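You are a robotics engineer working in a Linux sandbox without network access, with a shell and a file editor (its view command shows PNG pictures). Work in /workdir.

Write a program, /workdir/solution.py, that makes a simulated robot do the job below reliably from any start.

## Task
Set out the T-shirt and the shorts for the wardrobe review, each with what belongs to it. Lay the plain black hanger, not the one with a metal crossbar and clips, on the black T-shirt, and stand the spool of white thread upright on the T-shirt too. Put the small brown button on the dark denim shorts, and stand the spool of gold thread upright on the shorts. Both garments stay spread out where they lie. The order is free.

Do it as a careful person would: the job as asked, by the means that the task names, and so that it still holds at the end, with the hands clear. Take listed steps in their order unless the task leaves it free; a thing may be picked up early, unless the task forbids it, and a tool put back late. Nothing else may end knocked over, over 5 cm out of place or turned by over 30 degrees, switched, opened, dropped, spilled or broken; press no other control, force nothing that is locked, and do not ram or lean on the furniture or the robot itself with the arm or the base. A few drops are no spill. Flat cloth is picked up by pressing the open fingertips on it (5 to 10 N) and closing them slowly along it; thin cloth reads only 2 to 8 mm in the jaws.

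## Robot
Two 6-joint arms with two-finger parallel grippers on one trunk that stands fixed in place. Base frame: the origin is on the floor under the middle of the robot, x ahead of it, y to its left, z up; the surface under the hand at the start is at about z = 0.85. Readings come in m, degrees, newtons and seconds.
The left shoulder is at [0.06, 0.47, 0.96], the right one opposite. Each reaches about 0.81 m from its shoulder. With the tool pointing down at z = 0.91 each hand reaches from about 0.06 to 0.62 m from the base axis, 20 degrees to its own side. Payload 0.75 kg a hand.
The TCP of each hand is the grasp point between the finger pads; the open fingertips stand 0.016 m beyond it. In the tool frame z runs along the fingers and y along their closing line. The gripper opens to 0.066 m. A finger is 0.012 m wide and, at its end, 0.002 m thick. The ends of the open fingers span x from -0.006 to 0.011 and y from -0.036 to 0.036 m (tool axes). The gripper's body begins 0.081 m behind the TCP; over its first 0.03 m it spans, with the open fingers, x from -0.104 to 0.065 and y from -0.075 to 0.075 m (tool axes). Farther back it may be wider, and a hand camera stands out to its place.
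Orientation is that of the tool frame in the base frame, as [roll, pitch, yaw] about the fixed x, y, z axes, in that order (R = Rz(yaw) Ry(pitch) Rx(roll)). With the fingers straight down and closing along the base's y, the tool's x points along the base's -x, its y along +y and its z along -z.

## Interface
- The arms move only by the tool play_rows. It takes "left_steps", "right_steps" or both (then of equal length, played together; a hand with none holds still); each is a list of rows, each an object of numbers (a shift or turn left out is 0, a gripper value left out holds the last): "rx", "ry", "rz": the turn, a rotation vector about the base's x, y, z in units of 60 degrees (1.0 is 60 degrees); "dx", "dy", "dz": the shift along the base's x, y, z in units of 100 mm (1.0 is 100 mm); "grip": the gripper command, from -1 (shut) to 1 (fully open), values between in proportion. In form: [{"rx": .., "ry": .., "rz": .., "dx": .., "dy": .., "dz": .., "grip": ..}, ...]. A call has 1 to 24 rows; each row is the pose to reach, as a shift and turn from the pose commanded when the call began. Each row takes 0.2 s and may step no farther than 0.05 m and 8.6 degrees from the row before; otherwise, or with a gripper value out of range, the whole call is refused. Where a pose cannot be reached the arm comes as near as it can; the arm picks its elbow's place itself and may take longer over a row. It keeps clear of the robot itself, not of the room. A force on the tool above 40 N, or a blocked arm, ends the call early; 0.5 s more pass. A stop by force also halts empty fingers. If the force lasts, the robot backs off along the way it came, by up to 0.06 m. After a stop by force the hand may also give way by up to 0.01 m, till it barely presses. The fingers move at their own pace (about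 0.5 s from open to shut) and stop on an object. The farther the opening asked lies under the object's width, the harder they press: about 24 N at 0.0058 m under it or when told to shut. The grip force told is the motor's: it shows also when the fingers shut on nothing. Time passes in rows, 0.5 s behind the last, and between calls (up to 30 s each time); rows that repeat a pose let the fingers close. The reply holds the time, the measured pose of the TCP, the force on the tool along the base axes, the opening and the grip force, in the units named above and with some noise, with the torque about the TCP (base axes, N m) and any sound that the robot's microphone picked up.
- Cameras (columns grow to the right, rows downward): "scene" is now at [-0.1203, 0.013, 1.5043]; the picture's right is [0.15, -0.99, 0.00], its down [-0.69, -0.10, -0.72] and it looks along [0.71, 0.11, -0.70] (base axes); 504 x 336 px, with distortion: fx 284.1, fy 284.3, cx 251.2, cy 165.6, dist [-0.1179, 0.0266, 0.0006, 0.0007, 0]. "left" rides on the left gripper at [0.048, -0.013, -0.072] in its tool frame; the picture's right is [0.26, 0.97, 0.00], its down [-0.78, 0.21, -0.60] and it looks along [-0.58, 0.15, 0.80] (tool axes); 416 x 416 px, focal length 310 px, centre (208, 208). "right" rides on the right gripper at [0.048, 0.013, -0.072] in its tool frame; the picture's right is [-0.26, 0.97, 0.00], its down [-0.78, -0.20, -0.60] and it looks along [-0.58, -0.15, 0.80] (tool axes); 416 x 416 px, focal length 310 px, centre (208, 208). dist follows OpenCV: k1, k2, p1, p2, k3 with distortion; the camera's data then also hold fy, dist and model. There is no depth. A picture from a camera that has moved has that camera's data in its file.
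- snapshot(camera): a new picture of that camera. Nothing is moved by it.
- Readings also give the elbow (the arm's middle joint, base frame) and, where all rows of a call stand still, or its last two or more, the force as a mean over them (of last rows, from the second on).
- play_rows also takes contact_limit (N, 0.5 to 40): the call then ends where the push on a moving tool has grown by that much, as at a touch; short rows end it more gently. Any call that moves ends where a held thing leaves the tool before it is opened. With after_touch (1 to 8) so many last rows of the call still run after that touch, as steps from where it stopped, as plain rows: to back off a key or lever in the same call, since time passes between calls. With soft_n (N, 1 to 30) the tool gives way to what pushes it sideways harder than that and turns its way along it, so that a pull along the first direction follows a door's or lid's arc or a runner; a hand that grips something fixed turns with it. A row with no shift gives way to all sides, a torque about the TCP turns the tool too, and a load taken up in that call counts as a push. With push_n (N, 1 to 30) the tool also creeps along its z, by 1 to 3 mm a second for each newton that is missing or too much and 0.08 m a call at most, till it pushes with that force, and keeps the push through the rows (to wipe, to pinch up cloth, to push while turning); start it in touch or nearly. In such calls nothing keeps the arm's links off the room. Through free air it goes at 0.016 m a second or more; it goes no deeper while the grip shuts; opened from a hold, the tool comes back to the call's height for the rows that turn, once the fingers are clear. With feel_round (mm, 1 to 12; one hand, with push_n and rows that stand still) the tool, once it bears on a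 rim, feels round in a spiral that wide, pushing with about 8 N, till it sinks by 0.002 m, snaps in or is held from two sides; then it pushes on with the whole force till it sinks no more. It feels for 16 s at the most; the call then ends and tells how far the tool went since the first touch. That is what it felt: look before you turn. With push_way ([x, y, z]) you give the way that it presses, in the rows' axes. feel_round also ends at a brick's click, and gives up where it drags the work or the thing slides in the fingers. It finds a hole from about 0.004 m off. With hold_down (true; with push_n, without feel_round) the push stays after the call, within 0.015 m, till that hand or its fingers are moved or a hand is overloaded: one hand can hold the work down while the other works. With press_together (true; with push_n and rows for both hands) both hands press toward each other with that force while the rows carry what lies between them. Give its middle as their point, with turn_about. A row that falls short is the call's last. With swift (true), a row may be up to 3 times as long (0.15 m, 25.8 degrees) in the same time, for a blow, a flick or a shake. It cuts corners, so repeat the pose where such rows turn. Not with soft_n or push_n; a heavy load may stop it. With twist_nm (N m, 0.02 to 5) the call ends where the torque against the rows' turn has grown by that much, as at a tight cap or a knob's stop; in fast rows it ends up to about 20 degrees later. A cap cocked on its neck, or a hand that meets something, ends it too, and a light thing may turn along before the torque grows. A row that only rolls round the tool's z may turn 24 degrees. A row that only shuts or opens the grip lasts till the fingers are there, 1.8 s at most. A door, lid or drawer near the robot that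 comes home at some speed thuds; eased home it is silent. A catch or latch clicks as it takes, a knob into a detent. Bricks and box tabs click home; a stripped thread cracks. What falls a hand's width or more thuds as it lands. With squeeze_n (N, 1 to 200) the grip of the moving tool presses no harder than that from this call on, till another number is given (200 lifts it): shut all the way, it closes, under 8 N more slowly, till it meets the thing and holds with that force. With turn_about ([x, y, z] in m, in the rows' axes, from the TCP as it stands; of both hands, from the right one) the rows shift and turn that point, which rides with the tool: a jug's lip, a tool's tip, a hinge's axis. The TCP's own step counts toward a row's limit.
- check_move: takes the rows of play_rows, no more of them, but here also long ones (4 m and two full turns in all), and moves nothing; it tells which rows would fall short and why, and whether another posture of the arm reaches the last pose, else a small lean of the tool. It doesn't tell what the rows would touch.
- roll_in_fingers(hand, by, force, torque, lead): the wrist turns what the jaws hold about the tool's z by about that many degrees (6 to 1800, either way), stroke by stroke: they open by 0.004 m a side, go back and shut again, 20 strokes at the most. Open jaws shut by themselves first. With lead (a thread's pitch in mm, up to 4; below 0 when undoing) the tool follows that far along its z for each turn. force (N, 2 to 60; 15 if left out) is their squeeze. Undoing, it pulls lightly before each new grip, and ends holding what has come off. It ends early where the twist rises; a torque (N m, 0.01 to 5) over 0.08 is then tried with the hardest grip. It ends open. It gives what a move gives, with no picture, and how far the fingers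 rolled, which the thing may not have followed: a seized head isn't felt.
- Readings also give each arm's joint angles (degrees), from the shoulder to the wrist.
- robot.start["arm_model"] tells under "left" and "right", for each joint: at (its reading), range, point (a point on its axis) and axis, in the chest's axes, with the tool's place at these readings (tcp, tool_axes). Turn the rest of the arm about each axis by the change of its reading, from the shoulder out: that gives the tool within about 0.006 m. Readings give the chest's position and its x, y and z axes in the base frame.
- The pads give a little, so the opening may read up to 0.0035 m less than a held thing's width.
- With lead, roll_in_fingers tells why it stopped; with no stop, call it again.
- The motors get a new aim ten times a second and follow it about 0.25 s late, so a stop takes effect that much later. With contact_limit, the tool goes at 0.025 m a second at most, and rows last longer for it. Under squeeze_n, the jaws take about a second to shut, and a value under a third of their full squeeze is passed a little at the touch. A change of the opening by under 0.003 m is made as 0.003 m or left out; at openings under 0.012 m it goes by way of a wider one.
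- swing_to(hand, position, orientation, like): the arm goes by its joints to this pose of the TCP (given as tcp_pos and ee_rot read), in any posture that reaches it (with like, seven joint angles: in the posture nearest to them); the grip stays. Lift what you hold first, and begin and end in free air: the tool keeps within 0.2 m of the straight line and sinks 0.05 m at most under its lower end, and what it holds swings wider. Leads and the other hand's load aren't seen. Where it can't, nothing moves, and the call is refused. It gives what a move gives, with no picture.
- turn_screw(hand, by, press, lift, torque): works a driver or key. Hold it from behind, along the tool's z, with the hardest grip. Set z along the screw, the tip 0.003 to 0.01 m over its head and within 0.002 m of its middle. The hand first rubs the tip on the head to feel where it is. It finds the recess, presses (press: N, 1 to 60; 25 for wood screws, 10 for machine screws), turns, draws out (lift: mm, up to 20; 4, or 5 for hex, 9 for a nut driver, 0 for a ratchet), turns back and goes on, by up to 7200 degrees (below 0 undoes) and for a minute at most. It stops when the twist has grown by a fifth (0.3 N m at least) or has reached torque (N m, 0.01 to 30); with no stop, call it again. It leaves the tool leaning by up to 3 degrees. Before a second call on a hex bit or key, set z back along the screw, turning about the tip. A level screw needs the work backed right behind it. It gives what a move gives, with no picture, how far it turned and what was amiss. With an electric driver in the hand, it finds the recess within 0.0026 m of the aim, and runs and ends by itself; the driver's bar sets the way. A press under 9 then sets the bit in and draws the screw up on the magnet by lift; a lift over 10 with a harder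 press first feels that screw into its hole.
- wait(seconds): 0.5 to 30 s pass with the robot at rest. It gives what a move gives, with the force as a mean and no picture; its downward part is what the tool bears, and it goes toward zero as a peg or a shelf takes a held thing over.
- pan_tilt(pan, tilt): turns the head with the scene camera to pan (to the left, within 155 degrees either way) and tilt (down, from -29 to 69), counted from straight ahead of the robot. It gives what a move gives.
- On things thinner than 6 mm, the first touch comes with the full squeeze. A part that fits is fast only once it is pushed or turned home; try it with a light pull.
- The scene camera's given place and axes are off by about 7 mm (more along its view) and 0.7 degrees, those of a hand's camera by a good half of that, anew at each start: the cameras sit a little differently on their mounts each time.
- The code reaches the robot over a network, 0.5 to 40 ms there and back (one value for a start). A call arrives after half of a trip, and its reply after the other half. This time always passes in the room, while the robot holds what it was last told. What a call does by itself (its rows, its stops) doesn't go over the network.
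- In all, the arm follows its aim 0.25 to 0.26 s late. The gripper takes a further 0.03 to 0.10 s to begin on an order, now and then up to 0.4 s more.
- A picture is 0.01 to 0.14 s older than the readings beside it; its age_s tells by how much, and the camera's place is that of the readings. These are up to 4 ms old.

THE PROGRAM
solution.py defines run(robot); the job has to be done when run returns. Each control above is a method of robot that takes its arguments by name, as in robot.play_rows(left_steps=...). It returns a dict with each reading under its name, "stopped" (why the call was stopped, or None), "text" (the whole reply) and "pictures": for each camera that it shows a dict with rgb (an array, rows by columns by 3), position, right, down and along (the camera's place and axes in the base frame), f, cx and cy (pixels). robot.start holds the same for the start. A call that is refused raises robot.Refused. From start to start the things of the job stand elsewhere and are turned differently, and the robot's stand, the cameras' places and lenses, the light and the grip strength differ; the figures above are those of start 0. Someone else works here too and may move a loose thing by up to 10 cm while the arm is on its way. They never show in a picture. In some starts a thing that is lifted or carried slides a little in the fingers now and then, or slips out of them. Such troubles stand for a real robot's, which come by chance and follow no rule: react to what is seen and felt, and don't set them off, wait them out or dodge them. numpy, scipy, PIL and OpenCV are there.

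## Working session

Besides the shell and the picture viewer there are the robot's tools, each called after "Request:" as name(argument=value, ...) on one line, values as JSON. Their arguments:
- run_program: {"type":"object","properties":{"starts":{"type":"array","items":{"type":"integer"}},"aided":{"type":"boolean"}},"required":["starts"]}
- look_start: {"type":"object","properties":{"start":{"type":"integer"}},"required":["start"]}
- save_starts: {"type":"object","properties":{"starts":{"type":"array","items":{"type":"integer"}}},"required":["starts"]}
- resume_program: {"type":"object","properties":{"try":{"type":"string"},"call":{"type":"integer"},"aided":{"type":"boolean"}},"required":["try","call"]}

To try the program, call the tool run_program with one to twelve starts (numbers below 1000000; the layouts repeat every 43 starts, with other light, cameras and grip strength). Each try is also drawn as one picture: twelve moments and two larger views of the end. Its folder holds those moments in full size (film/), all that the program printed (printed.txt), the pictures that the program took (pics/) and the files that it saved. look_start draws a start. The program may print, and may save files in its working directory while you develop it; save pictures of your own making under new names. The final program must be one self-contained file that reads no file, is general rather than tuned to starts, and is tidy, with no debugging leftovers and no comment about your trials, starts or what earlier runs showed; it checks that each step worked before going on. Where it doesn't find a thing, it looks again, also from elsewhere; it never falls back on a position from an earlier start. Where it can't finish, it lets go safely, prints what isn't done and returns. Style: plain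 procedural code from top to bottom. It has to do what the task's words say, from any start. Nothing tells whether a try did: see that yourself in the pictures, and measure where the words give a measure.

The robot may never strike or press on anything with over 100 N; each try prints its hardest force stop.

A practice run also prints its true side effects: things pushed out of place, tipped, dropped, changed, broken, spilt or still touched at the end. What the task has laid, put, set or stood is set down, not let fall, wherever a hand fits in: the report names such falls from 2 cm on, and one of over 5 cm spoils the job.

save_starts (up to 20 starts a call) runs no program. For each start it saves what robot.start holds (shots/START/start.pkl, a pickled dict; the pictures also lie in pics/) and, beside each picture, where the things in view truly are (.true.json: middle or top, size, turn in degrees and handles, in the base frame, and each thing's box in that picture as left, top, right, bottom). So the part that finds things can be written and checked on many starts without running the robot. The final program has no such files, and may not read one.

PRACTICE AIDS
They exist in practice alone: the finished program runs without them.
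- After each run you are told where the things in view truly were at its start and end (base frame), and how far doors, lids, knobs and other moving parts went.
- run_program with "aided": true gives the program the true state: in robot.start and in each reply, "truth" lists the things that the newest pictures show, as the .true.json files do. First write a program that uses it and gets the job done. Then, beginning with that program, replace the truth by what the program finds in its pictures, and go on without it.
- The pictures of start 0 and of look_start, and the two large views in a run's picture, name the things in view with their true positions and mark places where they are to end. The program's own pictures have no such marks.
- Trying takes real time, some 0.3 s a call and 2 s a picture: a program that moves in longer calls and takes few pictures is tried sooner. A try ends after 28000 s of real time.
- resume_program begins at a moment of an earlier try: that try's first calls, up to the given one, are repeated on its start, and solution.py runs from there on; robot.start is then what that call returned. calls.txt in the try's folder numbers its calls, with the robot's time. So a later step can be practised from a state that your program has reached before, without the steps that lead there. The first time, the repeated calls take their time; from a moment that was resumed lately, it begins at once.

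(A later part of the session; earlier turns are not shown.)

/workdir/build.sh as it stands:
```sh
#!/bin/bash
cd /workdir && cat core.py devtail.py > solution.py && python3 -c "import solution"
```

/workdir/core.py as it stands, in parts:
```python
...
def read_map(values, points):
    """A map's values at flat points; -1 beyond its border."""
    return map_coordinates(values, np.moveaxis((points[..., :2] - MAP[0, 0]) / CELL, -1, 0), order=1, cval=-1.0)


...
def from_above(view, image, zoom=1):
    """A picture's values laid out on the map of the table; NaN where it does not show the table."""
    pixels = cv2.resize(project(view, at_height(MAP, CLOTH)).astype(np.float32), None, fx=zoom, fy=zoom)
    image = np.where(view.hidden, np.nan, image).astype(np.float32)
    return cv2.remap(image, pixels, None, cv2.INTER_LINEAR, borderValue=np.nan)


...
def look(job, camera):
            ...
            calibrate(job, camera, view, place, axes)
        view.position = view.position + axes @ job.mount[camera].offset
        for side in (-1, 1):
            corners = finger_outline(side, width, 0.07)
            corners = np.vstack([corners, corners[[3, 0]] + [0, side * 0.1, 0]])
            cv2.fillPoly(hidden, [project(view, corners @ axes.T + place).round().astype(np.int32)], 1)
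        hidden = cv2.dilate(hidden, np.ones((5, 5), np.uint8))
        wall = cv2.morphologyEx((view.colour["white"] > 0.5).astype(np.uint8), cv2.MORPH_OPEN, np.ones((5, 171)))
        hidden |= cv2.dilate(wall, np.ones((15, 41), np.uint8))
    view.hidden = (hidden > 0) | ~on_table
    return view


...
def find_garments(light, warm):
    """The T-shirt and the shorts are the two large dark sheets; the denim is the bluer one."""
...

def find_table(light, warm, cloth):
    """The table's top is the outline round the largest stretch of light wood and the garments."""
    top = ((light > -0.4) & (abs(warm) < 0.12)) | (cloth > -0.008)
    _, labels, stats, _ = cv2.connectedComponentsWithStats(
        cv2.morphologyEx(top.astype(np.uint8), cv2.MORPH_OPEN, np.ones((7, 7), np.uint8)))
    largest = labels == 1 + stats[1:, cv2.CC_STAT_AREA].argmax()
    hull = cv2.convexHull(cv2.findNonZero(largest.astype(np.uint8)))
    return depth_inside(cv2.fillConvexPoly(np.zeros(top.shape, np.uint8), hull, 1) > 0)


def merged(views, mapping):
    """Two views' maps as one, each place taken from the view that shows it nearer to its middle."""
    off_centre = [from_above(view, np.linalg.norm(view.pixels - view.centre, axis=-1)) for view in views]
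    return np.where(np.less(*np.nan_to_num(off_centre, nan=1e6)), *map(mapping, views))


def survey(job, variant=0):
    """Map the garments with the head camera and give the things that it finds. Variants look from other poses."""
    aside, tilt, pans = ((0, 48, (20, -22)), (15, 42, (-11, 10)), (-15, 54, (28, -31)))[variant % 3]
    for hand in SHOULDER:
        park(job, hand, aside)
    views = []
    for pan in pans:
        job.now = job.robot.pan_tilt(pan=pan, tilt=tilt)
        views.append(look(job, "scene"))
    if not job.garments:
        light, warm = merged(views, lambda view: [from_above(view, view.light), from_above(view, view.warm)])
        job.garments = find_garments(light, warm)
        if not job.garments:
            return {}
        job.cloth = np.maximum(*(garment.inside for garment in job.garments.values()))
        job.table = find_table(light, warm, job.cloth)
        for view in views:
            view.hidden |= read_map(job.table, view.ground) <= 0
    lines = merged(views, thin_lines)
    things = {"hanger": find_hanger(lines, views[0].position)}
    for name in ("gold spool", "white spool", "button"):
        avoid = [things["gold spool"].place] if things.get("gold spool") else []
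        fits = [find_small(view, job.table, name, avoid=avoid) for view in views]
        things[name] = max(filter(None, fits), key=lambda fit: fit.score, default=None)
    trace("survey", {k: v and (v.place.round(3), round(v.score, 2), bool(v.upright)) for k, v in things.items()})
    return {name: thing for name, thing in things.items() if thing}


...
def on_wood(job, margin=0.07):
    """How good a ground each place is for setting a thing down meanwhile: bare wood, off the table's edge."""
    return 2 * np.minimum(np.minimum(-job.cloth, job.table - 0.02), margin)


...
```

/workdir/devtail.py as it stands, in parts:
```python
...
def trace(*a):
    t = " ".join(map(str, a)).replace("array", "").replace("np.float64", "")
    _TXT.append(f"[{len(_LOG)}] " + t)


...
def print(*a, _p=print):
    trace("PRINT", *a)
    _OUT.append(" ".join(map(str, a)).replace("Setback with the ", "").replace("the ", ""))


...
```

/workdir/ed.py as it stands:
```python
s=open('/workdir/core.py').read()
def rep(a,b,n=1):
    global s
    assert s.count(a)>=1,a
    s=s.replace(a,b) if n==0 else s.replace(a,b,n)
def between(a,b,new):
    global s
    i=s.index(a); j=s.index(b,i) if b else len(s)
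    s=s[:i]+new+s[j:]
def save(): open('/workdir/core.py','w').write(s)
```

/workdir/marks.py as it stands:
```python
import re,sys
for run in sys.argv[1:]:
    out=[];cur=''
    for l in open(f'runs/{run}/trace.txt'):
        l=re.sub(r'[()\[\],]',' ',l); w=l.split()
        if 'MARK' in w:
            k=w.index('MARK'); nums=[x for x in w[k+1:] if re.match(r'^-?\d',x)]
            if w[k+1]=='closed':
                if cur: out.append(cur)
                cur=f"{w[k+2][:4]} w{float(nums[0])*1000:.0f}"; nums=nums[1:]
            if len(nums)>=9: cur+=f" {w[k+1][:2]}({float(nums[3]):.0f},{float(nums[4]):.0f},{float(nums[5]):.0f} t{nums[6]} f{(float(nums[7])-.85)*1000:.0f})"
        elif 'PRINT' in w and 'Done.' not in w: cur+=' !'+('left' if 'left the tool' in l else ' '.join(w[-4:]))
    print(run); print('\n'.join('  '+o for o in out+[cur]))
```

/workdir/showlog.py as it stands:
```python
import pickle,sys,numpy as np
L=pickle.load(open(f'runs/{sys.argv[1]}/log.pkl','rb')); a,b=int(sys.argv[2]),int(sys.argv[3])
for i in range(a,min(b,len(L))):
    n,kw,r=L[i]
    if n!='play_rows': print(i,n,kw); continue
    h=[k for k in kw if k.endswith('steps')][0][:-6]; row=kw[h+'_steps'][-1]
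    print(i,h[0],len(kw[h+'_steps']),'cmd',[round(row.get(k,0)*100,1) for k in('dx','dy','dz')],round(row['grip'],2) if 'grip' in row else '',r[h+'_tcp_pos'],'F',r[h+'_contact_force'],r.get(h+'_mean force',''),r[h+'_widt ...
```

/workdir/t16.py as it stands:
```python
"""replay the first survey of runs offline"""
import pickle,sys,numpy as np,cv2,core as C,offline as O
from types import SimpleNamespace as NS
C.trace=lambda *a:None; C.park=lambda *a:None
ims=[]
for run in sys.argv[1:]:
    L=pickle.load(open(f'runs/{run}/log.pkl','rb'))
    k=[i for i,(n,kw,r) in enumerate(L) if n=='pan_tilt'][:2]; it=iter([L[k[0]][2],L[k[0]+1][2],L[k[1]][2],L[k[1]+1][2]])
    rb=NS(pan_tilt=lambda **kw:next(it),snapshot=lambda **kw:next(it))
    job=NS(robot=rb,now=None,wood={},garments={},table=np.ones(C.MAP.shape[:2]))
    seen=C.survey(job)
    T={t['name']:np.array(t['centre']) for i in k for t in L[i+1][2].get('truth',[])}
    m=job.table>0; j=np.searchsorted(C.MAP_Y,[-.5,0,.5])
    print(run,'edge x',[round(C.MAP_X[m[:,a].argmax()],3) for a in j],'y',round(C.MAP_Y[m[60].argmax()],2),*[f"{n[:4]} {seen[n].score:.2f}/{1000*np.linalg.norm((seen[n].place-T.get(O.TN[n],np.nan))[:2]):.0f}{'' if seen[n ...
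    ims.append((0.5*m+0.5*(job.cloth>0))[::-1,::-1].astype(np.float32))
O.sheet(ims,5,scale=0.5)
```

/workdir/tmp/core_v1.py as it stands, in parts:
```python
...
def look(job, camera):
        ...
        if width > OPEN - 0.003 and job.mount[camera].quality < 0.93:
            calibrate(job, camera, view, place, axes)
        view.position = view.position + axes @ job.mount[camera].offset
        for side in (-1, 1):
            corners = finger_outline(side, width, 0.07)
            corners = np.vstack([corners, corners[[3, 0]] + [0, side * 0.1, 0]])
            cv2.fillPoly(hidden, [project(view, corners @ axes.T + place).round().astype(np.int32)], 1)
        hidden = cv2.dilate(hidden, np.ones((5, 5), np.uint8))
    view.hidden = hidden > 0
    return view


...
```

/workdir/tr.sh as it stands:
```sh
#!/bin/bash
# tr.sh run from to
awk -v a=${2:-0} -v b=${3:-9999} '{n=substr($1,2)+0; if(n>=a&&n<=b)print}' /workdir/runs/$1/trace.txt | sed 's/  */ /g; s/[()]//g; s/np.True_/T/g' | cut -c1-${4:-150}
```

```bash
cd /workdir && python3 t16.py $(ls runs | grep "^02[45]\|^021\|^010")
```

```text
010_start1 edge x [np.float64(0.192), np.float64(0.172), np.float64(0.188)] y -0.78 hang 0.87/17 whit 0.83/35 gold 0.79/15 butt 0.75/15
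010_start10 edge x [np.float64(0.2), np.float64(0.184), np.float64(0.208)] y -0.92 hang 0.96/11 whit 0.81/10 gold 0.81/9 butt 0.76/8
010_start3 edge x [np.float64(0.208), np.float64(0.192), np.float64(0.208)] y -0.88 hang 0.96/11 whit 0.80/14 gold 0.79/11 butt 0.76/7
010_start5 edge x [np.float64(0.212), np.float64(0.204), np.float64(0.216)] y -0.85 hang 0.96/18 whit 0.83/18 gold 0.78/14 butt 0.83/14
010_start6 edge x [np.float64(0.184), np.float64(0.168), np.float64(0.192)] y -0.9 hang 0.96/11 whit 0.84/14 gold 0.83/11 butt 0.81/12
010_start8 edge x [np.float64(0.208), np.float64(0.2), np.float64(0.224)] y -0.85 hang 0.96/26 whit 0.79/38 gold 0.78/26 butt 0.62/28
021_start1 edge x [np.float64(0.192), np.float64(0.172), np.float64(0.188)] y -0.78 hang 0.88/17 whit 0.83/35 gold 0.79/15 butt 0.74/15
021_start5 edge x [np.float64(0.208), np.float64(0.2), np.float64(0.212)] y -0.85 hang 0.96/18 whit 0.83/18 gold 0.78/14 butt 0.83/14
021_start6 edge x [np.float64(0.192), np.float64(0.176), np.float64(0.192)] y -0.9 hang 0.96/11 whit 0.84/17 gold 0.83/11 butt 0.81/12
021_start8 edge x [np.float64(0.204), np.float64(0.196), np.float64(0.22)] y -0.85 hang 0.96/26 whit 0.79/32 gold 0.78/26 butt 0.65/28
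024_start43 edge x [np.float64(0.208), np.float64(0.192), np.float64(0.2)] y -0.82 hang 0.96/12 whit 0.82/16 gold 0.79/17 butt 0.77/14
024_start45 edge x [np.float64(0.188), np.float64(0.168), np.float64(0.188)] y -0.89 hang 0.95/17 whit 0.81/27 gold 0.80/13 butt 0.75/13
024_start47 edge x [np.float64(0.208), np.float64(0.184), np.float64(0.208)] y -0.93 hang 0.96/15 whit 0.83/15 gold 0.80/17 butt 0.73/11
024_start50 edge x [np.float64(0.208), np.float64(0.2), np.float64(0.216)] y -0.82 hang 0.96/12 whit 0.82/7 gold 0.81/18 butt 0.70/18
024_start52 edge x [np.float64(0.204), np.float64(0.184), np.float64(0.196)] y -0.81 hang 0.96/5 whit 0.83/7 gold 0.79/5 butt 0.74/8
024_start53 edge x [np.float64(0.212), np.float64(0.188), np.float64(0.208)] y -0.92 hang 0.96/19 whit 0.80/23 gold 0.81/16 butt 0.77/14
024_start54 edge x [np.float64(0.188), np.float64(0.164), np.float64(0.18)] y -0.9 hang 0.88/29 whit 0.81/30 gold 0.79/26 butt 0.65/26
024_start55 edge x [np.float64(0.196), np.float64(0.172), np.float64(0.184)] y -0.75 hang 0.92/16 whit 0.84/16 gold 0.78/14 butt 0.75/12
024_start56 edge x [np.float64(0.2), np.float64(0.18), np.float64(0.2)] y -0.91 hang 0.96/7 whit 0.81/14 gold 0.79/17 butt 0.72/15
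024_start57 edge x [np.float64(0.212), np.float64(0.192), np.float64(0.208)] y -0.88 hang 0.96/14 whit 0.82/17 gold 0.79/14 butt 0.77/14
025_start12 edge x [np.float64(0.208), np.float64(0.2), np.float64(0.212)] y -0.77 hang 0.96/11 whit 0.84/8 gold 0.79/14 butt 0.77/14
025_start50 edge x [np.float64(0.208), np.float64(0.2), np.float64(0.216)] y -0.82 hang 0.96/12 whit 0.82/7 gold 0.81/18 butt 0.69/18
025_start55 edge x [np.float64(0.196), np.float64(0.172), np.float64(0.184)] y -0.75 hang 0.92/16 whit 0.84/16 gold 0.78/14 butt 0.76/12
```

View /workdir/tmp/a.png

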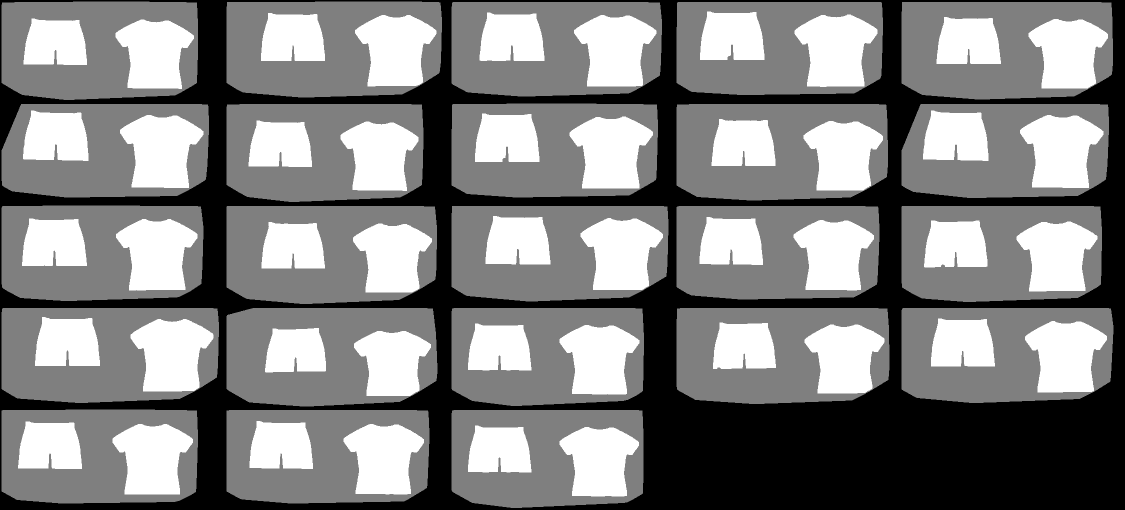

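```bash
cd /workdir && python3 - <<'E'
from ed import *
between('    if not job.garments:\n        light, warm','    lines = merged','''    light, warm = merged(views, lambda view: [from_above(view, view.light), from_above(view, view.warm)])
    garments = find_garments(light, warm)
    if garments:
        job.cloth = np.maximum(*(garment.inside for garment in garments.values()))
        job.table = find_table(light, warm, job.table > 0 if job.garments else job.cloth > -0.008)
        job.garments = garments
    if not job.garments:
        return {}
    for view in views:
        view.hidden |= read_map(job.table, view.ground) <= 0
''')
rep('''def find_table(light, warm, cloth):
    """The table's top is the outline round the largest stretch of light wood and the garments."""
    top = ((light > -0.4) & (abs(warm) < 0.12)) | (cloth > -0.008)''','''def find_table(light, warm, known):
    """The table's top is the outline round the largest stretch of light wood and what is known to be part of it."""
    top = ((light > -0.4) & (abs(warm) < 0.12)) | known''')
rep('''    view.hidden = (hidden > 0) | ~on_table''','''    view.hidden = hidden > 0''')
rep('''        hidden |= cv2.dilate(wall, np.ones((15, 41), np.uint8))''','''        hidden |= cv2.dilate(wall, np.ones((15, 41), np.uint8)) | ~on_table''')
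rep('job.table - 0.02), margin)','job.table - 0.05), margin)')
save()
E
python3 t16.py 025_start12 024_start54 && ./build.sh
```

```text
025_start12 edge x [np.float64(0.208), np.float64(0.2), np.float64(0.212)] y -0.77 hang 0.96/11 whit 0.84/8 gold 0.79/14 butt 0.77/14
024_start54 edge x [np.float64(0.188), np.float64(0.164), np.float64(0.18)] y -0.9 hang 0.88/29 whit 0.81/30 gold 0.79/26 butt 0.65/26
```

Request:
run_program(starts=[12,58,59,60,61,62], aided=true)

```text
start 12: the program ran to its end; ended at 588 s after 489 calls; force stops 1, the hardest at 40 N; side effects: none; picture: runs/026_start12/film.png
truly, at the start (base frame, m): T-shirt hanger middle [0.466, 0.04, 0.854], turned -90.0 degrees; black T-shirt middle [0.548, -0.42, 0.852], its own corners (two of the hem, then the upper outer ends) [[0.26, -0.185, 0.852], [0.26, -0.655, 0.852], [0.728, -0.73, 0.851], [0.728, -0.111, 0.851]], the middle of its top edge [0.812, -0.42, 0.852], 100% lying open; thread spool middle [0.621, 0.005, 0.871], turned 21.0 degrees; button middle [0.277, 0.268, 0.852], turned 69.0 degrees; denim shorts middle [0.649, 0.4, 0.853], its own corners (two of the hem, then the upper outer ends) [[0.463, 0.663, 0.852], [0.463, 0.137, 0.852], [0.837, 0.201, 0.855], [0.837, 0.598, 0.859]], the middle of its top edge [0.837, 0.4, 0.852], 100% lying open; gold topstitching thread middle [0.242, 0.541, 0.871], turned -168.0 degrees
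truly, at the end (base frame, m): T-shirt hanger middle [0.578, -0.467, 0.858], turned -147.0 degrees; black T-shirt middle [0.548, -0.42, 0.852], its own corners (two of the hem, then the upper outer ends) [[0.261, -0.185, 0.852], [0.26, -0.655, 0.852], [0.728, -0.73, 0.851], [0.727, -0.111, 0.851]], the middle of its top edge [0.812, -0.42, 0.852], 100% lying open; thread spool middle [0.428, -0.317, 0.875], turned 13.0 degrees; button middle [0.582, 0.298, 0.857], turned 76.0 degrees; denim shorts middle [0.649, 0.4, 0.853], its own corners (two of the hem, then the upper outer ends) [[0.463, 0.663, 0.852], [0.463, 0.137, 0.852], [0.837, 0.2, 0.853], [0.837, 0.599, 0.857]], the middle of its top edge [0.837, 0.4, 0.852], 100% lying open; gold topstitching thread middle [0.605, 0.486, 0.876], turned 173.0 degrees
hanger: stopped in row 1 (right hand): held thing left tool; commanded pose is now measured one x1 | hanger: stopped in row 5 (right hand): held thing left tool; commanded pose is now measured one x1 | hanger: stopped in row 3 (right hand): held thing left tool; commanded pose is now measured one x1 | Done. x1

start 58: the program ran to its end; ended at 320 s after 253 calls; force stops 1, the hardest at 40 N; side effects: none; picture: runs/026_start58/film.png
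truly, at the start (base frame, m): T-shirt hanger middle [0.466, -0.11, 0.854], turned -90.0 degrees; black T-shirt middle [0.548, -0.57, 0.852], its own corners (two of the hem, then the upper outer ends) [[0.26, -0.335, 0.852], [0.26, -0.805, 0.852], [0.728, -0.88, 0.851], [0.728, -0.261, 0.851]], the middle of its top edge [0.812, -0.57, 0.852], 100% lying open; thread spool middle [0.714, -0.214, 0.871], turned 16.0 degrees; button middle [0.383, 0.287, 0.852], turned -78.0 degrees; denim shorts middle [0.649, 0.25, 0.853], its own corners (two of the hem, then the upper outer ends) [[0.463, 0.513, 0.852], [0.463, -0.013, 0.852], [0.837, 0.051, 0.855], [0.837, 0.448, 0.859]], the middle of its top edge [0.837, 0.25, 0.852], 100% lying open; gold topstitching thread middle [0.285, 0.393, 0.871], turned 25.0 degrees
truly, at the end (base frame, m): T-shirt hanger middle [0.596, -0.609, 0.858], turned -146.0 degrees; black T-shirt middle [0.549, -0.57, 0.852], its own corners (two of the hem, then the upper outer ends) [[0.262, -0.339, 0.852], [0.259, -0.801, 0.852], [0.728, -0.88, 0.851], [0.728, -0.261, 0.851]], the middle of its top edge [0.812, -0.57, 0.852], 100% lying open; thread spool middle [0.441, -0.448, 0.875], turned -16.0 degrees; button middle [0.53, 0.186, 0.857], turned -83.0 degrees; denim shorts middle [0.649, 0.25, 0.853], its own corners (two of the hem, then the upper outer ends) [[0.463, 0.514, 0.852], [0.463, -0.013, 0.852], [0.837, 0.05, 0.853], [0.837, 0.449, 0.857]], the middle of its top edge [0.837, 0.25, 0.852], 100% lying open; gold topstitching thread middle [0.598, 0.367, 0.876], turned 34.0 degrees
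hanger: stopped in row 6 (right hand): held thing left tool; commanded pose is now measured one x1 | Done. x1

start 59: the program ran to its end; ended at 280 s after 216 calls; force stops 0; side effects: none; picture: runs/026_start59/film.png
truly, at the start (base frame, m): T-shirt hanger middle [0.466, -0.11, 0.854], turned -90.0 degrees; black T-shirt middle [0.548, -0.57, 0.852], its own corners (two of the hem, then the upper outer ends) [[0.26, -0.335, 0.852], [0.26, -0.805, 0.852], [0.728, -0.88, 0.851], [0.728, -0.261, 0.851]], the middle of its top edge [0.812, -0.57, 0.852], 100% lying open; thread spool middle [0.696, -0.09, 0.871], turned -98.0 degrees; button middle [0.267, 0.154, 0.852], turned 40.0 degrees; denim shorts middle [0.649, 0.25, 0.853], its own corners (two of the hem, then the upper outer ends) [[0.463, 0.513, 0.852], [0.463, -0.013, 0.852], [0.837, 0.051, 0.855], [0.837, 0.448, 0.859]], the middle of its top edge [0.837, 0.25, 0.852], 100% lying open; gold topstitching thread middle [0.413, 0.265, 0.871], turned -159.0 degrees
truly, at the end (base frame, m): T-shirt hanger middle [0.581, -0.604, 0.858], turned -146.0 degrees; black T-shirt middle [0.548, -0.57, 0.852], its own corners (two of the hem, then the upper outer ends) [[0.26, -0.335, 0.852], [0.26, -0.805, 0.852], [0.728, -0.88, 0.851], [0.728, -0.261, 0.851]], the middle of its top edge [0.812, -0.57, 0.852], 100% lying open; thread spool middle [0.415, -0.471, 0.875], turned -129.0 degrees; button middle [0.535, 0.189, 0.857], turned 66.0 degrees; denim shorts middle [0.649, 0.25, 0.853], its own corners (two of the hem, then the upper outer ends) [[0.463, 0.514, 0.852], [0.463, -0.013, 0.852], [0.837, 0.05, 0.853], [0.837, 0.449, 0.857]], the middle of its top edge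 [0.837, 0.25, 0.852], 100% lying open; gold topstitching thread middle [0.595, 0.345, 0.876], turned -143.0 degrees
Done. x1

start 60: the program ran to its end; ended at 227 s after 165 calls; force stops 0; side effects: none; picture: runs/026_start60/film.png
truly, at the start (base frame, m): T-shirt hanger middle [0.466, -0.11, 0.854], turned -90.0 degrees; black T-shirt middle [0.548, -0.57, 0.852], its own corners (two of the hem, then the upper outer ends) [[0.26, -0.335, 0.852], [0.26, -0.805, 0.852], [0.727, -0.88, 0.851], [0.728, -0.261, 0.851]], the middle of its top edge [0.812, -0.57, 0.852], 100% lying open; thread spool middle [0.634, -0.165, 0.871], turned -64.0 degrees; button middle [0.299, 0.326, 0.852], turned -168.0 degrees; denim shorts middle [0.649, 0.25, 0.853], its own corners (two of the hem, then the upper outer ends) [[0.463, 0.513, 0.852], [0.463, -0.013, 0.852], [0.837, 0.051, 0.855], [0.837, 0.447, 0.859]], the middle of its top edge [0.838, 0.25, 0.852], 100% lying open; gold topstitching thread middle [0.406, 0.45, 0.871], turned 130.0 degrees
truly, at the end (base frame, m): T-shirt hanger middle [0.583, -0.598, 0.858], turned -145.0 degrees; black T-shirt middle [0.548, -0.57, 0.852], its own corners (two of the hem, then the upper outer ends) [[0.26, -0.335, 0.852], [0.26, -0.805, 0.852], [0.727, -0.88, 0.851], [0.728, -0.261, 0.851]], the middle of its top edge [0.812, -0.57, 0.852], 100% lying open; thread spool middle [0.426, -0.448, 0.875], turned -97.0 degrees; button middle [0.534, 0.416, 0.857], turned -146.0 degrees; denim shorts middle [0.649, 0.25, 0.853], its own corners (two of the hem, then the upper outer ends) [[0.463, 0.513, 0.852], [0.463, -0.014, 0.852], [0.837, 0.05, 0.853], [0.837, 0.449, 0.857]], the middle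 of its top edge [0.838, 0.25, 0.852], 100% lying open; gold topstitching thread middle [0.597, 0.342, 0.876], turned 119.0 degrees
Done. x1

start 61: the program ran to its end; ended at 280 s after 217 calls; force stops 1, the hardest at 47 N; side effects: none; picture: runs/026_start61/film.png
truly, at the start (base frame, m): T-shirt hanger middle [0.466, -0.11, 0.854], turned -90.0 degrees; black T-shirt middle [0.548, -0.57, 0.852], its own corners (two of the hem, then the upper outer ends) [[0.26, -0.335, 0.852], [0.26, -0.805, 0.852], [0.728, -0.88, 0.851], [0.728, -0.261, 0.851]], the middle of its top edge [0.812, -0.57, 0.852], 100% lying open; thread spool middle [0.673, -0.178, 0.871], turned 148.0 degrees; button middle [0.254, 0.323, 0.852], turned 40.0 degrees; denim shorts middle [0.649, 0.25, 0.853], its own corners (two of the hem, then the upper outer ends) [[0.463, 0.513, 0.852], [0.463, -0.013, 0.852], [0.837, 0.051, 0.855], [0.837, 0.448, 0.859]], the middle of its top edge [0.837, 0.25, 0.852], 100% lying open; gold topstitching thread middle [0.306, 0.236, 0.871], turned 124.0 degrees
truly, at the end (base frame, m): T-shirt hanger middle [0.609, -0.625, 0.858], turned -146.0 degrees; black T-shirt middle [0.548, -0.57, 0.852], its own corners (two of the hem, then the upper outer ends) [[0.26, -0.335, 0.852], [0.26, -0.805, 0.852], [0.728, -0.88, 0.851], [0.728, -0.261, 0.851]], the middle of its top edge [0.812, -0.57, 0.852], 100% lying open; thread spool middle [0.439, -0.474, 0.875], turned 124.0 degrees; button middle [0.534, 0.191, 0.857], turned 47.0 degrees; denim shorts middle [0.649, 0.25, 0.853], its own corners (two of the hem, then the upper outer ends) [[0.463, 0.514, 0.852], [0.463, -0.013, 0.852], [0.837, 0.05, 0.853],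 [0.837, 0.449, 0.857]], the middle of its top edge [0.837, 0.25, 0.852], 100% lying open; gold topstitching thread middle [0.598, 0.357, 0.876], turned 156.0 degrees
Done. x1

start 62: the program ran to its end; ended at 294 s after 224 calls; force stops 0; side effects: none; picture: runs/026_start62/film.png
truly, at the start (base frame, m): T-shirt hanger middle [0.466, -0.11, 0.854], turned -90.0 degrees; black T-shirt middle [0.548, -0.57, 0.852], its own corners (two of the hem, then the upper outer ends) [[0.26, -0.335, 0.852], [0.26, -0.805, 0.852], [0.728, -0.88, 0.851], [0.728, -0.261, 0.851]], the middle of its top edge [0.812, -0.57, 0.852], 100% lying open; thread spool middle [0.622, -0.08, 0.871], turned 126.0 degrees; button middle [0.273, 0.2, 0.852], turned 171.0 degrees; denim shorts middle [0.649, 0.25, 0.853], its own corners (two of the hem, then the upper outer ends) [[0.463, 0.513, 0.852], [0.463, -0.013, 0.852], [0.837, 0.051, 0.855], [0.837, 0.448, 0.859]], the middle of its top edge [0.837, 0.25, 0.852], 100% lying open; gold topstitching thread middle [0.386, 0.341, 0.871], turned 171.0 degrees
truly, at the end (base frame, m): T-shirt hanger middle [0.589, -0.625, 0.858], turned -148.0 degrees; black T-shirt middle [0.548, -0.57, 0.852], its own corners (two of the hem, then the upper outer ends) [[0.26, -0.335, 0.852], [0.26, -0.805, 0.852], [0.728, -0.88, 0.851], [0.728, -0.261, 0.851]], the middle of its top edge [0.812, -0.57, 0.852], 100% lying open; thread spool middle [0.429, -0.473, 0.875], turned 93.0 degrees; button middle [0.544, 0.201, 0.857], turned -165.0 degrees; denim shorts middle [0.649, 0.25, 0.853], its own corners (two of the hem, then the upper outer ends) [[0.463, 0.514, 0.852], [0.463, -0.013, 0.852], [0.837,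 0.05, 0.853], [0.837, 0.449, 0.857]], the middle of its top edge [0.837, 0.25, 0.852], 100% lying open; gold topstitching thread middle [0.597, 0.354, 0.876], turned 170.0 degrees
gold spool: gold spool is not where it was x1 | Done. x1
```

```bash
cd /workdir; python3 marks.py $(ls runs | grep ^026) | cut -c1-200 | grep "^0\|hang\|whit\|!"
```

```text
026_start12
  hang w5 cl(109,-18,-15 t90 f0) ca(100,-51,-15 t89 f37) re(101,-51,-16 t90 f0)
  hang w15 cl(3,7,-15 t91 f-2) !left
  hang w15 cl(4,8,-15 t90 f-1) !left
  hang w15 cl(2,5,-15 t90 f0) !left
  hang w15 cl(2,2,-16 t91 f-1) ca(3,6,-16 t91 f39) re(4,5,-16 t90 f12)
  whit w22 cl(-4,3,-6 t0 f1) ca(-4,4,-6 t0 f31) re(-3,4,-6 t3 f19)
  whit w42 cl(1,-4,-8 t90 f-5) ca(0,-7,-8 t86 f24) re(1,-7,-8 t89 f-5)
  whit w24 cl(-4,-10,-1 t90 f-3) ca(14,-2,-3 t177 f21) re(15,-3,-3 t177 f0)
  whit w25 cl(-2,-7,-8 t180 f0) ca(-2,-2,-8 t179 f31) re(-3,-2,-8 t177 f8)
026_start58
  hang w15 cl(-2,10,-12 t90 f0) !left
  hang w15 cl(0,12,-11 t91 f-2) ca(8,6,-11 t91 f36) re(8,6,-12 t90 f11)
  whit w24 cl(-4,-2,-9 t0 f0) ca(-4,-3,-8 t2 f34) re(-4,-3,-9 t2 f0)
  whit w24 cl(-5,-1,-10 t0 f0) ca(-3,0,-10 t1 f29) re(-2,0,-10 t2 f7)
026_start59
  hang w15 cl(1,1,-14 t90 f0) ca(6,11,-12 t91 f35) re(7,11,-12 t91 f10)
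  whit w23 cl(-0,-1,-31 t0 f0) ca(0,-0,-31 t1 f24) re(0,0,-30 t1 f0)
  whit w24 cl(-1,-7,-14 t1 f0) ca(-4,0,-13 t1 f32) re(-4,1,-12 t2 f11)
026_start60
  hang w15 cl(-2,12,-17 t90 f0) ca(8,9,-16 t90 f37) re(8,9,-17 t90 f11)
  whit w24 cl(-5,-2,-14 t0 f0) ca(-4,0,-13 t1 f35) re(-3,1,-13 t2 f11)
026_start61
  hang w15 cl(-4,10,-10 t90 f-1) ca(10,6,-18 t91 f17) re(11,6,-18 t91 f0)
  whit w24 cl(-2,-9,-6 t6 f-1) ca(-1,-10,-5 t6 f31) re(0,-12,-6 t7 f-1)
  whit w24 cl(-3,-4,-4 t3 f0) ca(-1,0,-8 t6 f24) re(-0,-2,-9 t5 f5)
026_start62
  hang w15 cl(-3,10,-11 t90 f0) ca(4,4,-12 t90 f33) re(4,4,-13 t89 f5)
  whit w25 cl(-3,2,-7 t0 f0) ca(-2,3,-6 t2 f33) re(-1,4,-7 t1 f0)
  whit w25 cl(-3,0,-10 t0 f0) ca(-2,1,-10 t1 f29) re(-2,1,-10 t2 f8) !not where it was
```

```bash
cd /workdir && ./tr.sh 026_start12 70 290 110 | grep "MARK\|PRINT\|miss\|leg" | grep -v "^\[\(1[89]\|2[01]\).\] leg" | cut -c1-100 | head -40
```

```text
[70] MARK release [0.3322 0.0343 0.8701] [[100.8, -51.3, -16.1], 90, [0.85, 0.858]]
[99] miss [ 0.0026 -0.0009 0.0003] 12
[101] MARK closed hanger 0.0151 [ 0.4227 -0.0168 0.8686] [[ 3.3, 6.8, -14.6], 91, [0.848, 0.86]]
[103] PRINT Setback with the hanger: stopped in row 1 right hand: the held thing left the tool; the 
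[130] miss [ 0.0038 -0.0014 0.0002] 10
[132] MARK closed hanger 0.0151 [ 0.4124 -0.0168 0.8686] [[ 3.6, 7.8, -14.6], 90, [0.849, 0.859]]
[136] leg [ 0.4396 -0.0885 0.9102] 0.0151 [43.5, 32.9, 0.0, 71.1, 4.8, 66.3, -28.2]
[137] leg [ 0.4682 -0.1633 0.9092] 0.0151 [34.9, 27.7, 0.0, 80.2, 5.9, 62.8, -31.2]
[138] PRINT Setback with the hanger: stopped in row 5 right hand: the held thing left the tool; the 
[176] miss [-0.0003 -0.0005 0.0007] 0
[178] MARK closed hanger 0.0151 [ 0.4991 -0.2257 0.8722] [[ 1.9, 4.7, -15.2], 90, [0.85, 0.864]]
[180] PRINT Setback with the hanger: stopped in row 3 right hand: the held thing left the tool; the 
[218] miss [0. 0.0007 0.0006] 0
[220] MARK closed hanger 0.0151 [ 0.4885 -0.2164 0.8717] [[ 1.5, 2.4, -15.7], 91, [0.849, 0.864]]
[223] leg [ 0.5127 -0.2925 0.9153] 0.0151 [21.4, 28.4, 0.0, 77.2, 0.2, 73.8, -28.6]
[224] leg [ 0.5294 -0.3731 0.9119] 0.0151 [11.7, 27.7, 0.0, 79.1, -0.2, 73.2, -30.5]
[226] leg [ 0.5508 -0.4229 0.9093] 0.0151 [5.5, 30.8, 0.0, 74.3, 0.0, 75.3, -33.2]
[227] leg [ 0.5716 -0.4715 0.9108] 0.0151 [-0.1, 34.2, 0.0, 68.1, -0.1, 77.5, -35.8]
[228] MARK carried [ 0.5716 -0.4715 0.9108] [[ 3.4, 5.5, -15.8], 91, [0.889, 0.901]]
[236] MARK release [ 0.5742 -0.4722 0.8839] [[ 3.8, 5.2, -15.9], 90, [0.862, 0.875]]
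[260] MARK closed white spool 0.0225 [ 6.231e-01 -4.000e-04 8.781e-01] [[-4.1, 3.4, -6.1], 0, [0.851
[262] leg [ 0.5641 -0.0399 0.9071] 0.0225 [45.1, 51.6, 0.0, 50.3, 1.3, 28.8, -1.9]
[263] leg [ 0.5107 -0.0873 0.9085] 0.0225 [50.8, 51.5, 0.0, 50.3, 1.5, 29.0, -1.8]
[264] MARK carried [ 0.5107 -0.0873 0.9085] [[-3.7, 4.3, -6.5], 0, [0.881, 0.923]]
[286] MARK release [ 0.5108 -0.0891 0.8975] [[-2.8, 4.1, -6.5], 3, [0.869, 0.912]]
```

```bash
cd /workdir && python3 showlog.py 026_start12 261 287 | cut -c1-110; python3 - <<'E'
import pickle,numpy as np
L=pickle.load(open('runs/026_start12/log.pkl','rb'))
for i in list(range(100,104))+list(range(131,139))+list(range(177,181)):
    n,kw,r=L[i]
    t=[t for t in r.get('truth',[]) if t['name']=='T-shirt hanger']
    print(i,n[:4],r.get('right_tcp_pos'),r.get('right_width'),t and (t[0]['centre'],t[0]['tilt'],t[0]['foot_top_z']))
E
```

```text
261 l 5 cmd [-52.1, -46.8, 3.0]  [0.5641, -0.0399, 0.9071] F [21.7, -22.2, -3.0]  0.0225 
262 l 5 cmd [-52.1, -48.1, -1.0]  [0.5107, -0.0873, 0.9085] F [-2.8, 5.5, -6.6]  0.0225 
263 snapshot {'camera': 'left'}
264 l 2 cmd [0.0, 0.0, -2.0]  [0.5103, -0.0879, 0.9093] F [-2.1, 3.7, -4.7]  0.0225 
265 l 2 cmd [0.0, 0.0, -2.0]  [0.5108, -0.0885, 0.9104] F [8.2, -9.6, -2.7]  0.0225 
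266 l 2 cmd [-0.0, 0.0, -2.0]  [0.5112, -0.0889, 0.9112] F [11.9, -16.1, -0.4]  0.0225 
267 l 2 cmd [-0.0, 0.0, -2.0]  [0.5114, -0.0892, 0.9113] F [15.5, -19.0, 0.7]  0.0225 
268 l 2 cmd [-0.0, 0.0, -2.0]  [0.5106, -0.0884, 0.9075] F [16.8, -21.4, -0.2]  0.0225 
269 l 2 cmd [0.0, 0.0, -2.0]  [0.5106, -0.0885, 0.9076] F [4.2, -6.9, -0.3]  0.0225 
270 l 2 cmd [0.0, 0.0, -2.0]  [0.5109, -0.0891, 0.9083] F [5.6, -7.2, 0.8]  0.0225 
271 l 2 cmd [-0.0, 0.0, -2.0]  [0.5111, -0.0894, 0.9088] F [1.3, -1.9, 0.8]  0.0225 
272 l 2 cmd [-0.0, 0.0, -2.0]  [0.5111, -0.0896, 0.9081] F [11.1, -15.5, 2.4]  0.0225 
273 l 2 cmd [-0.0, 0.0, -2.0]  [0.5112, -0.0896, 0.9081] F [11.5, -14.0, 2.8]  0.0225 
274 l 2 cmd [-0.0, 0.0, -2.0]  [0.5109, -0.0891, 0.9052] F [11.1, -13.5, 2.6]  0.0225 
275 l 2 cmd [-0.1, 0.7, -2.0]  [0.511, -0.0893, 0.9051] F [10.2, -12.6, 2.3]  0.0225 
276 l 2 cmd [-0.0, 0.0, -2.0]  [0.5112, -0.0896, 0.9054] F [8.4, -11.5, 3.8]  0.0225 
277 l 2 cmd [-0.0, 0.0, -2.0]  [0.5108, -0.089, 0.9028] F [10.8, -11.7, 3.7]  0.0225 
278 l 2 cmd [-0.0, 0.7, -2.0]  [0.5103, -0.0892, 0.902] F [8.4, -11.4, 2.7]  0.0225 
279 l 2 cmd [0.0, 0.0, -2.0]  [0.5097, -0.088, 0.8981] F [11.3, -12.5, 2.9]  0.0225 
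280 l 2 cmd [0.4, 0.3, -2.0]  [0.5098, -0.0884, 0.8983] F [5.5, -7.6, 3.5]  0.0225 
281 l 2 cmd [0.0, 0.0, -2.0]  [0.51, -0.0885, 0.8983] F [2.4, -3.2, 4.4]  0.0225 
282 l 2 cmd [0.0, 0.0, -2.0]  [0.5104, -0.089, 0.8988] F [6.3, -9.5, 5.7]  0.0225 
283 l 2 cmd [0.0, 0.0, -2.0]  [0.5106, -0.0892, 0.8988] F [3.7, -5.4, 5.5]  0.0225 
284 l 2 cmd [0.0, 0.0, -2.0]  [0.5108, -0.0891, 0.8975] F [1.0, -2.8, 4.8]  0.0225 
285 snapshot {'camera': 'left'}
286 l 8 cmd [0, 0, 0] 0.17 [0.5099, -0.0892, 0.8936] F [5.8, -7.9, 3.6] [2.78, -4.58, 4.41] 0.0383 
100 snap None None ([0.426, -0.01, 0.854], 91, [0.848, 0.86])
101 play [0.4179, -0.0193, 0.8819] 0.0053 ([0.416, -0.012, 0.856], 89, [0.85, 0.862])
102 play [0.4174, -0.0189, 0.8821] 0.0 ([0.415, -0.012, 0.854], 90, [0.85, 0.858])
103 play [0.4162, -0.0245, 0.9225] 0.0 ([0.415, -0.012, 0.854], 90, [0.85, 0.858])
131 snap None None ([0.416, -0.009, 0.854], 90, [0.849, 0.859])
132 play [0.4006, -0.0164, 0.8813] 0.0151 ([0.403, -0.009, 0.867], 92, [0.851, 0.883])
133 play [0.4099, -0.0144, 0.8968] 0.0151 ([0.413, -0.006, 0.882], 92, [0.872, 0.892])
134 play [0.4141, -0.0151, 0.9084] 0.0151 ([0.417, -0.007, 0.894], 91, [0.886, 0.902])
135 play [0.4396, -0.0885, 0.9102] 0.0151 ([0.444, -0.08, 0.896], 90, [0.889, 0.904])
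136 play [0.4682, -0.1633, 0.9092] 0.0151 ([0.473, -0.154, 0.896], 91, [0.887, 0.905])
137 play [0.4935, -0.2357, 0.9084] 0.0 ([0.501, -0.222, 0.856], 90, [0.85, 0.863])
138 play [0.4906, -0.2389, 0.9528] 0.0 ([0.501, -0.222, 0.856], 90, [0.85, 0.863])
177 snap None None ([0.501, -0.221, 0.857], 90, [0.85, 0.864])
178 play [0.498, -0.2265, 0.8897] 0.0151 ([0.5, -0.222, 0.874], 91, [0.86, 0.887])
179 play [0.501, -0.2264, 0.9012] 0.0 ([0.491, -0.215, 0.856], 90, [0.85, 0.863])
180 play [0.5007, -0.2266, 0.9451] 0.0 ([0.491, -0.215, 0.856], 90, [0.85, 0.863])
```

```bash
cd /workdir && python3 - <<'E'
import pickle,numpy as np,glob,re,os
# relay set-downs on wood with a white spool: heights at grip and at release
for run in sorted(os.listdir('runs')):
    if run[:3] not in('015','021','024','025','026'): continue
    cur=None
    for l in open(f'runs/{run}/trace.txt'):
        w=re.sub(r'[()\[\],]',' ',l).split(); 
        nums=[float(x) for x in w[1:] if re.match(r'^-?\d',x)]
        if 'seen white spool' in l and len(nums)>3: seen=nums[:3]
        if 'MARK closed white' in l and len(nums)>=10: cur=(nums[3],nums[6],seen[2])
        elif 'MARK closed' in l: cur=None
        elif 'MARK release' in l and cur and len(nums)>=9 and nums[7]<.8535 or ('MARK release' in l and cur and run=='026_start12' and nums[2]>.89):
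            print(run[1:3]+run[9:],f'seen z{(cur[2]-.85)*1000:.0f} grip z{(cur[0]-.85)*1000:.0f} off{cur[1]:.0f} rel{(nums[2]-cur[0])*1000:+.0f} f{(nums[7]-.85)*1000:.0f}',end=' | '); cur=None
E
echo; ./tr.sh 026_start59 55 80 120 | grep "white" | head -4;  python3 showlog.py 026_start59 62 72 | cut -c1-100
```

```text
151 seen z15 grip z25 off-4 rel+1 f0 | 153 seen z30 grip z43 off-22 rel+1 f0 | 215 seen z24 grip z33 off-12 rel+2 f0 | 218 seen z24 grip z25 off-4 rel+2 f0 | 218 seen z20 grip z30 off-9 rel+7 f3 | 2443 seen z22 grip z24 off-2 rel-1 f0 | 2445 seen z27 grip z40 off-19 rel+0 f0 | 2447 seen z16 grip z25 off-4 rel-0 f0 | 2452 seen z26 grip z37 off-16 rel+1 f0 | 2453 seen z26 grip z35 off-12 rel-0 f0 | 2455 seen z21 grip z35 off-31 rel-2 f0 | 2456 seen z28 grip z37 off-16 rel+0 f0 | 2457 seen z25 grip z32 off-10 rel-0 f0 | 2512 seen z25 grip z36 off-32 rel+2 f0 | 2550 seen z17 grip z29 off-7 rel+1 f0 | 2555 seen z29 grip z32 off-8 rel-2 f0 | 2612 seen z24 grip z28 off-6 rel+19 f19 | 2612 seen z16 grip z21 off-8 rel+1 f-5 | 2612 seen z9 grip z14 off-1 rel+10 f0 | 2658 seen z20 grip z30 off-9 rel+0 f0 | 2659 seen z39 grip z52 off-31 rel-1 f0 | 2661 seen z19 grip z28 off-6 rel+0 f-1 | 2662 seen z21 grip z28 off-7 rel+0 f0 | 
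[62] seen white spool [ 0.6986, -0.0835, 0.8904], [-0.04, -0.07, 1. ], 0.93 0.99
[64] seen white spool [ 0.6936, -0.0885, 0.8888], [-0.01, -0.05, 1. ], 0.97 0.99
[67] MARK closed white spool 0.0231 [ 0.6931 -0.0866 0.9018] [[ -0.1, -1.4, -30.8], 0, [0.85, 0.892]]
62 r 4 cmd [45.5, 46.8, -39.6]  [0.6602, -0.1062, 0.9116] F [-18.4, -11.0, 2.7]  0.066 
63 snapshot {'camera': 'right'}
64 r 4 cmd [33.4, 17.7, -9.8]  [0.6917, -0.0874, 0.9002] F [-23.7, -14.4, 2.9]  0.066 
65 r 8 cmd [0, 0, 0] -1.0 [0.6931, -0.0866, 0.9018] F [-22.5, -13.5, 0.9] [-13.61, -7.62, 2.2] 0.023
66 snapshot {'camera': 'right'}
67 r 3 cmd [0.0, 0.0, 28.0]  [0.6922, -0.0878, 0.9075] F [-10.7, -5.7, -5.5]  0.0231 
68 r 3 cmd [0.9, 1.2, 22.3]  [0.6935, -0.0862, 0.9154] F [-1.0, -0.3, -8.4]  0.0231 
69 r 2 cmd [-0.4, -0.4, 14.4]  [0.6952, -0.0866, 0.9305] F [1.2, 1.8, -7.8]  0.0231 
70 r 5 cmd [-67.6, -36.7, -0.7]  [0.6298, -0.1244, 0.9442] F [19.0, 12.7, -3.8]  0.0231 
71 r 2 cmd [-2.2, 1.1, -14.4]  [0.6267, -0.1232, 0.9399] F [12.6, 8.8, 0.0]  0.0231 
```

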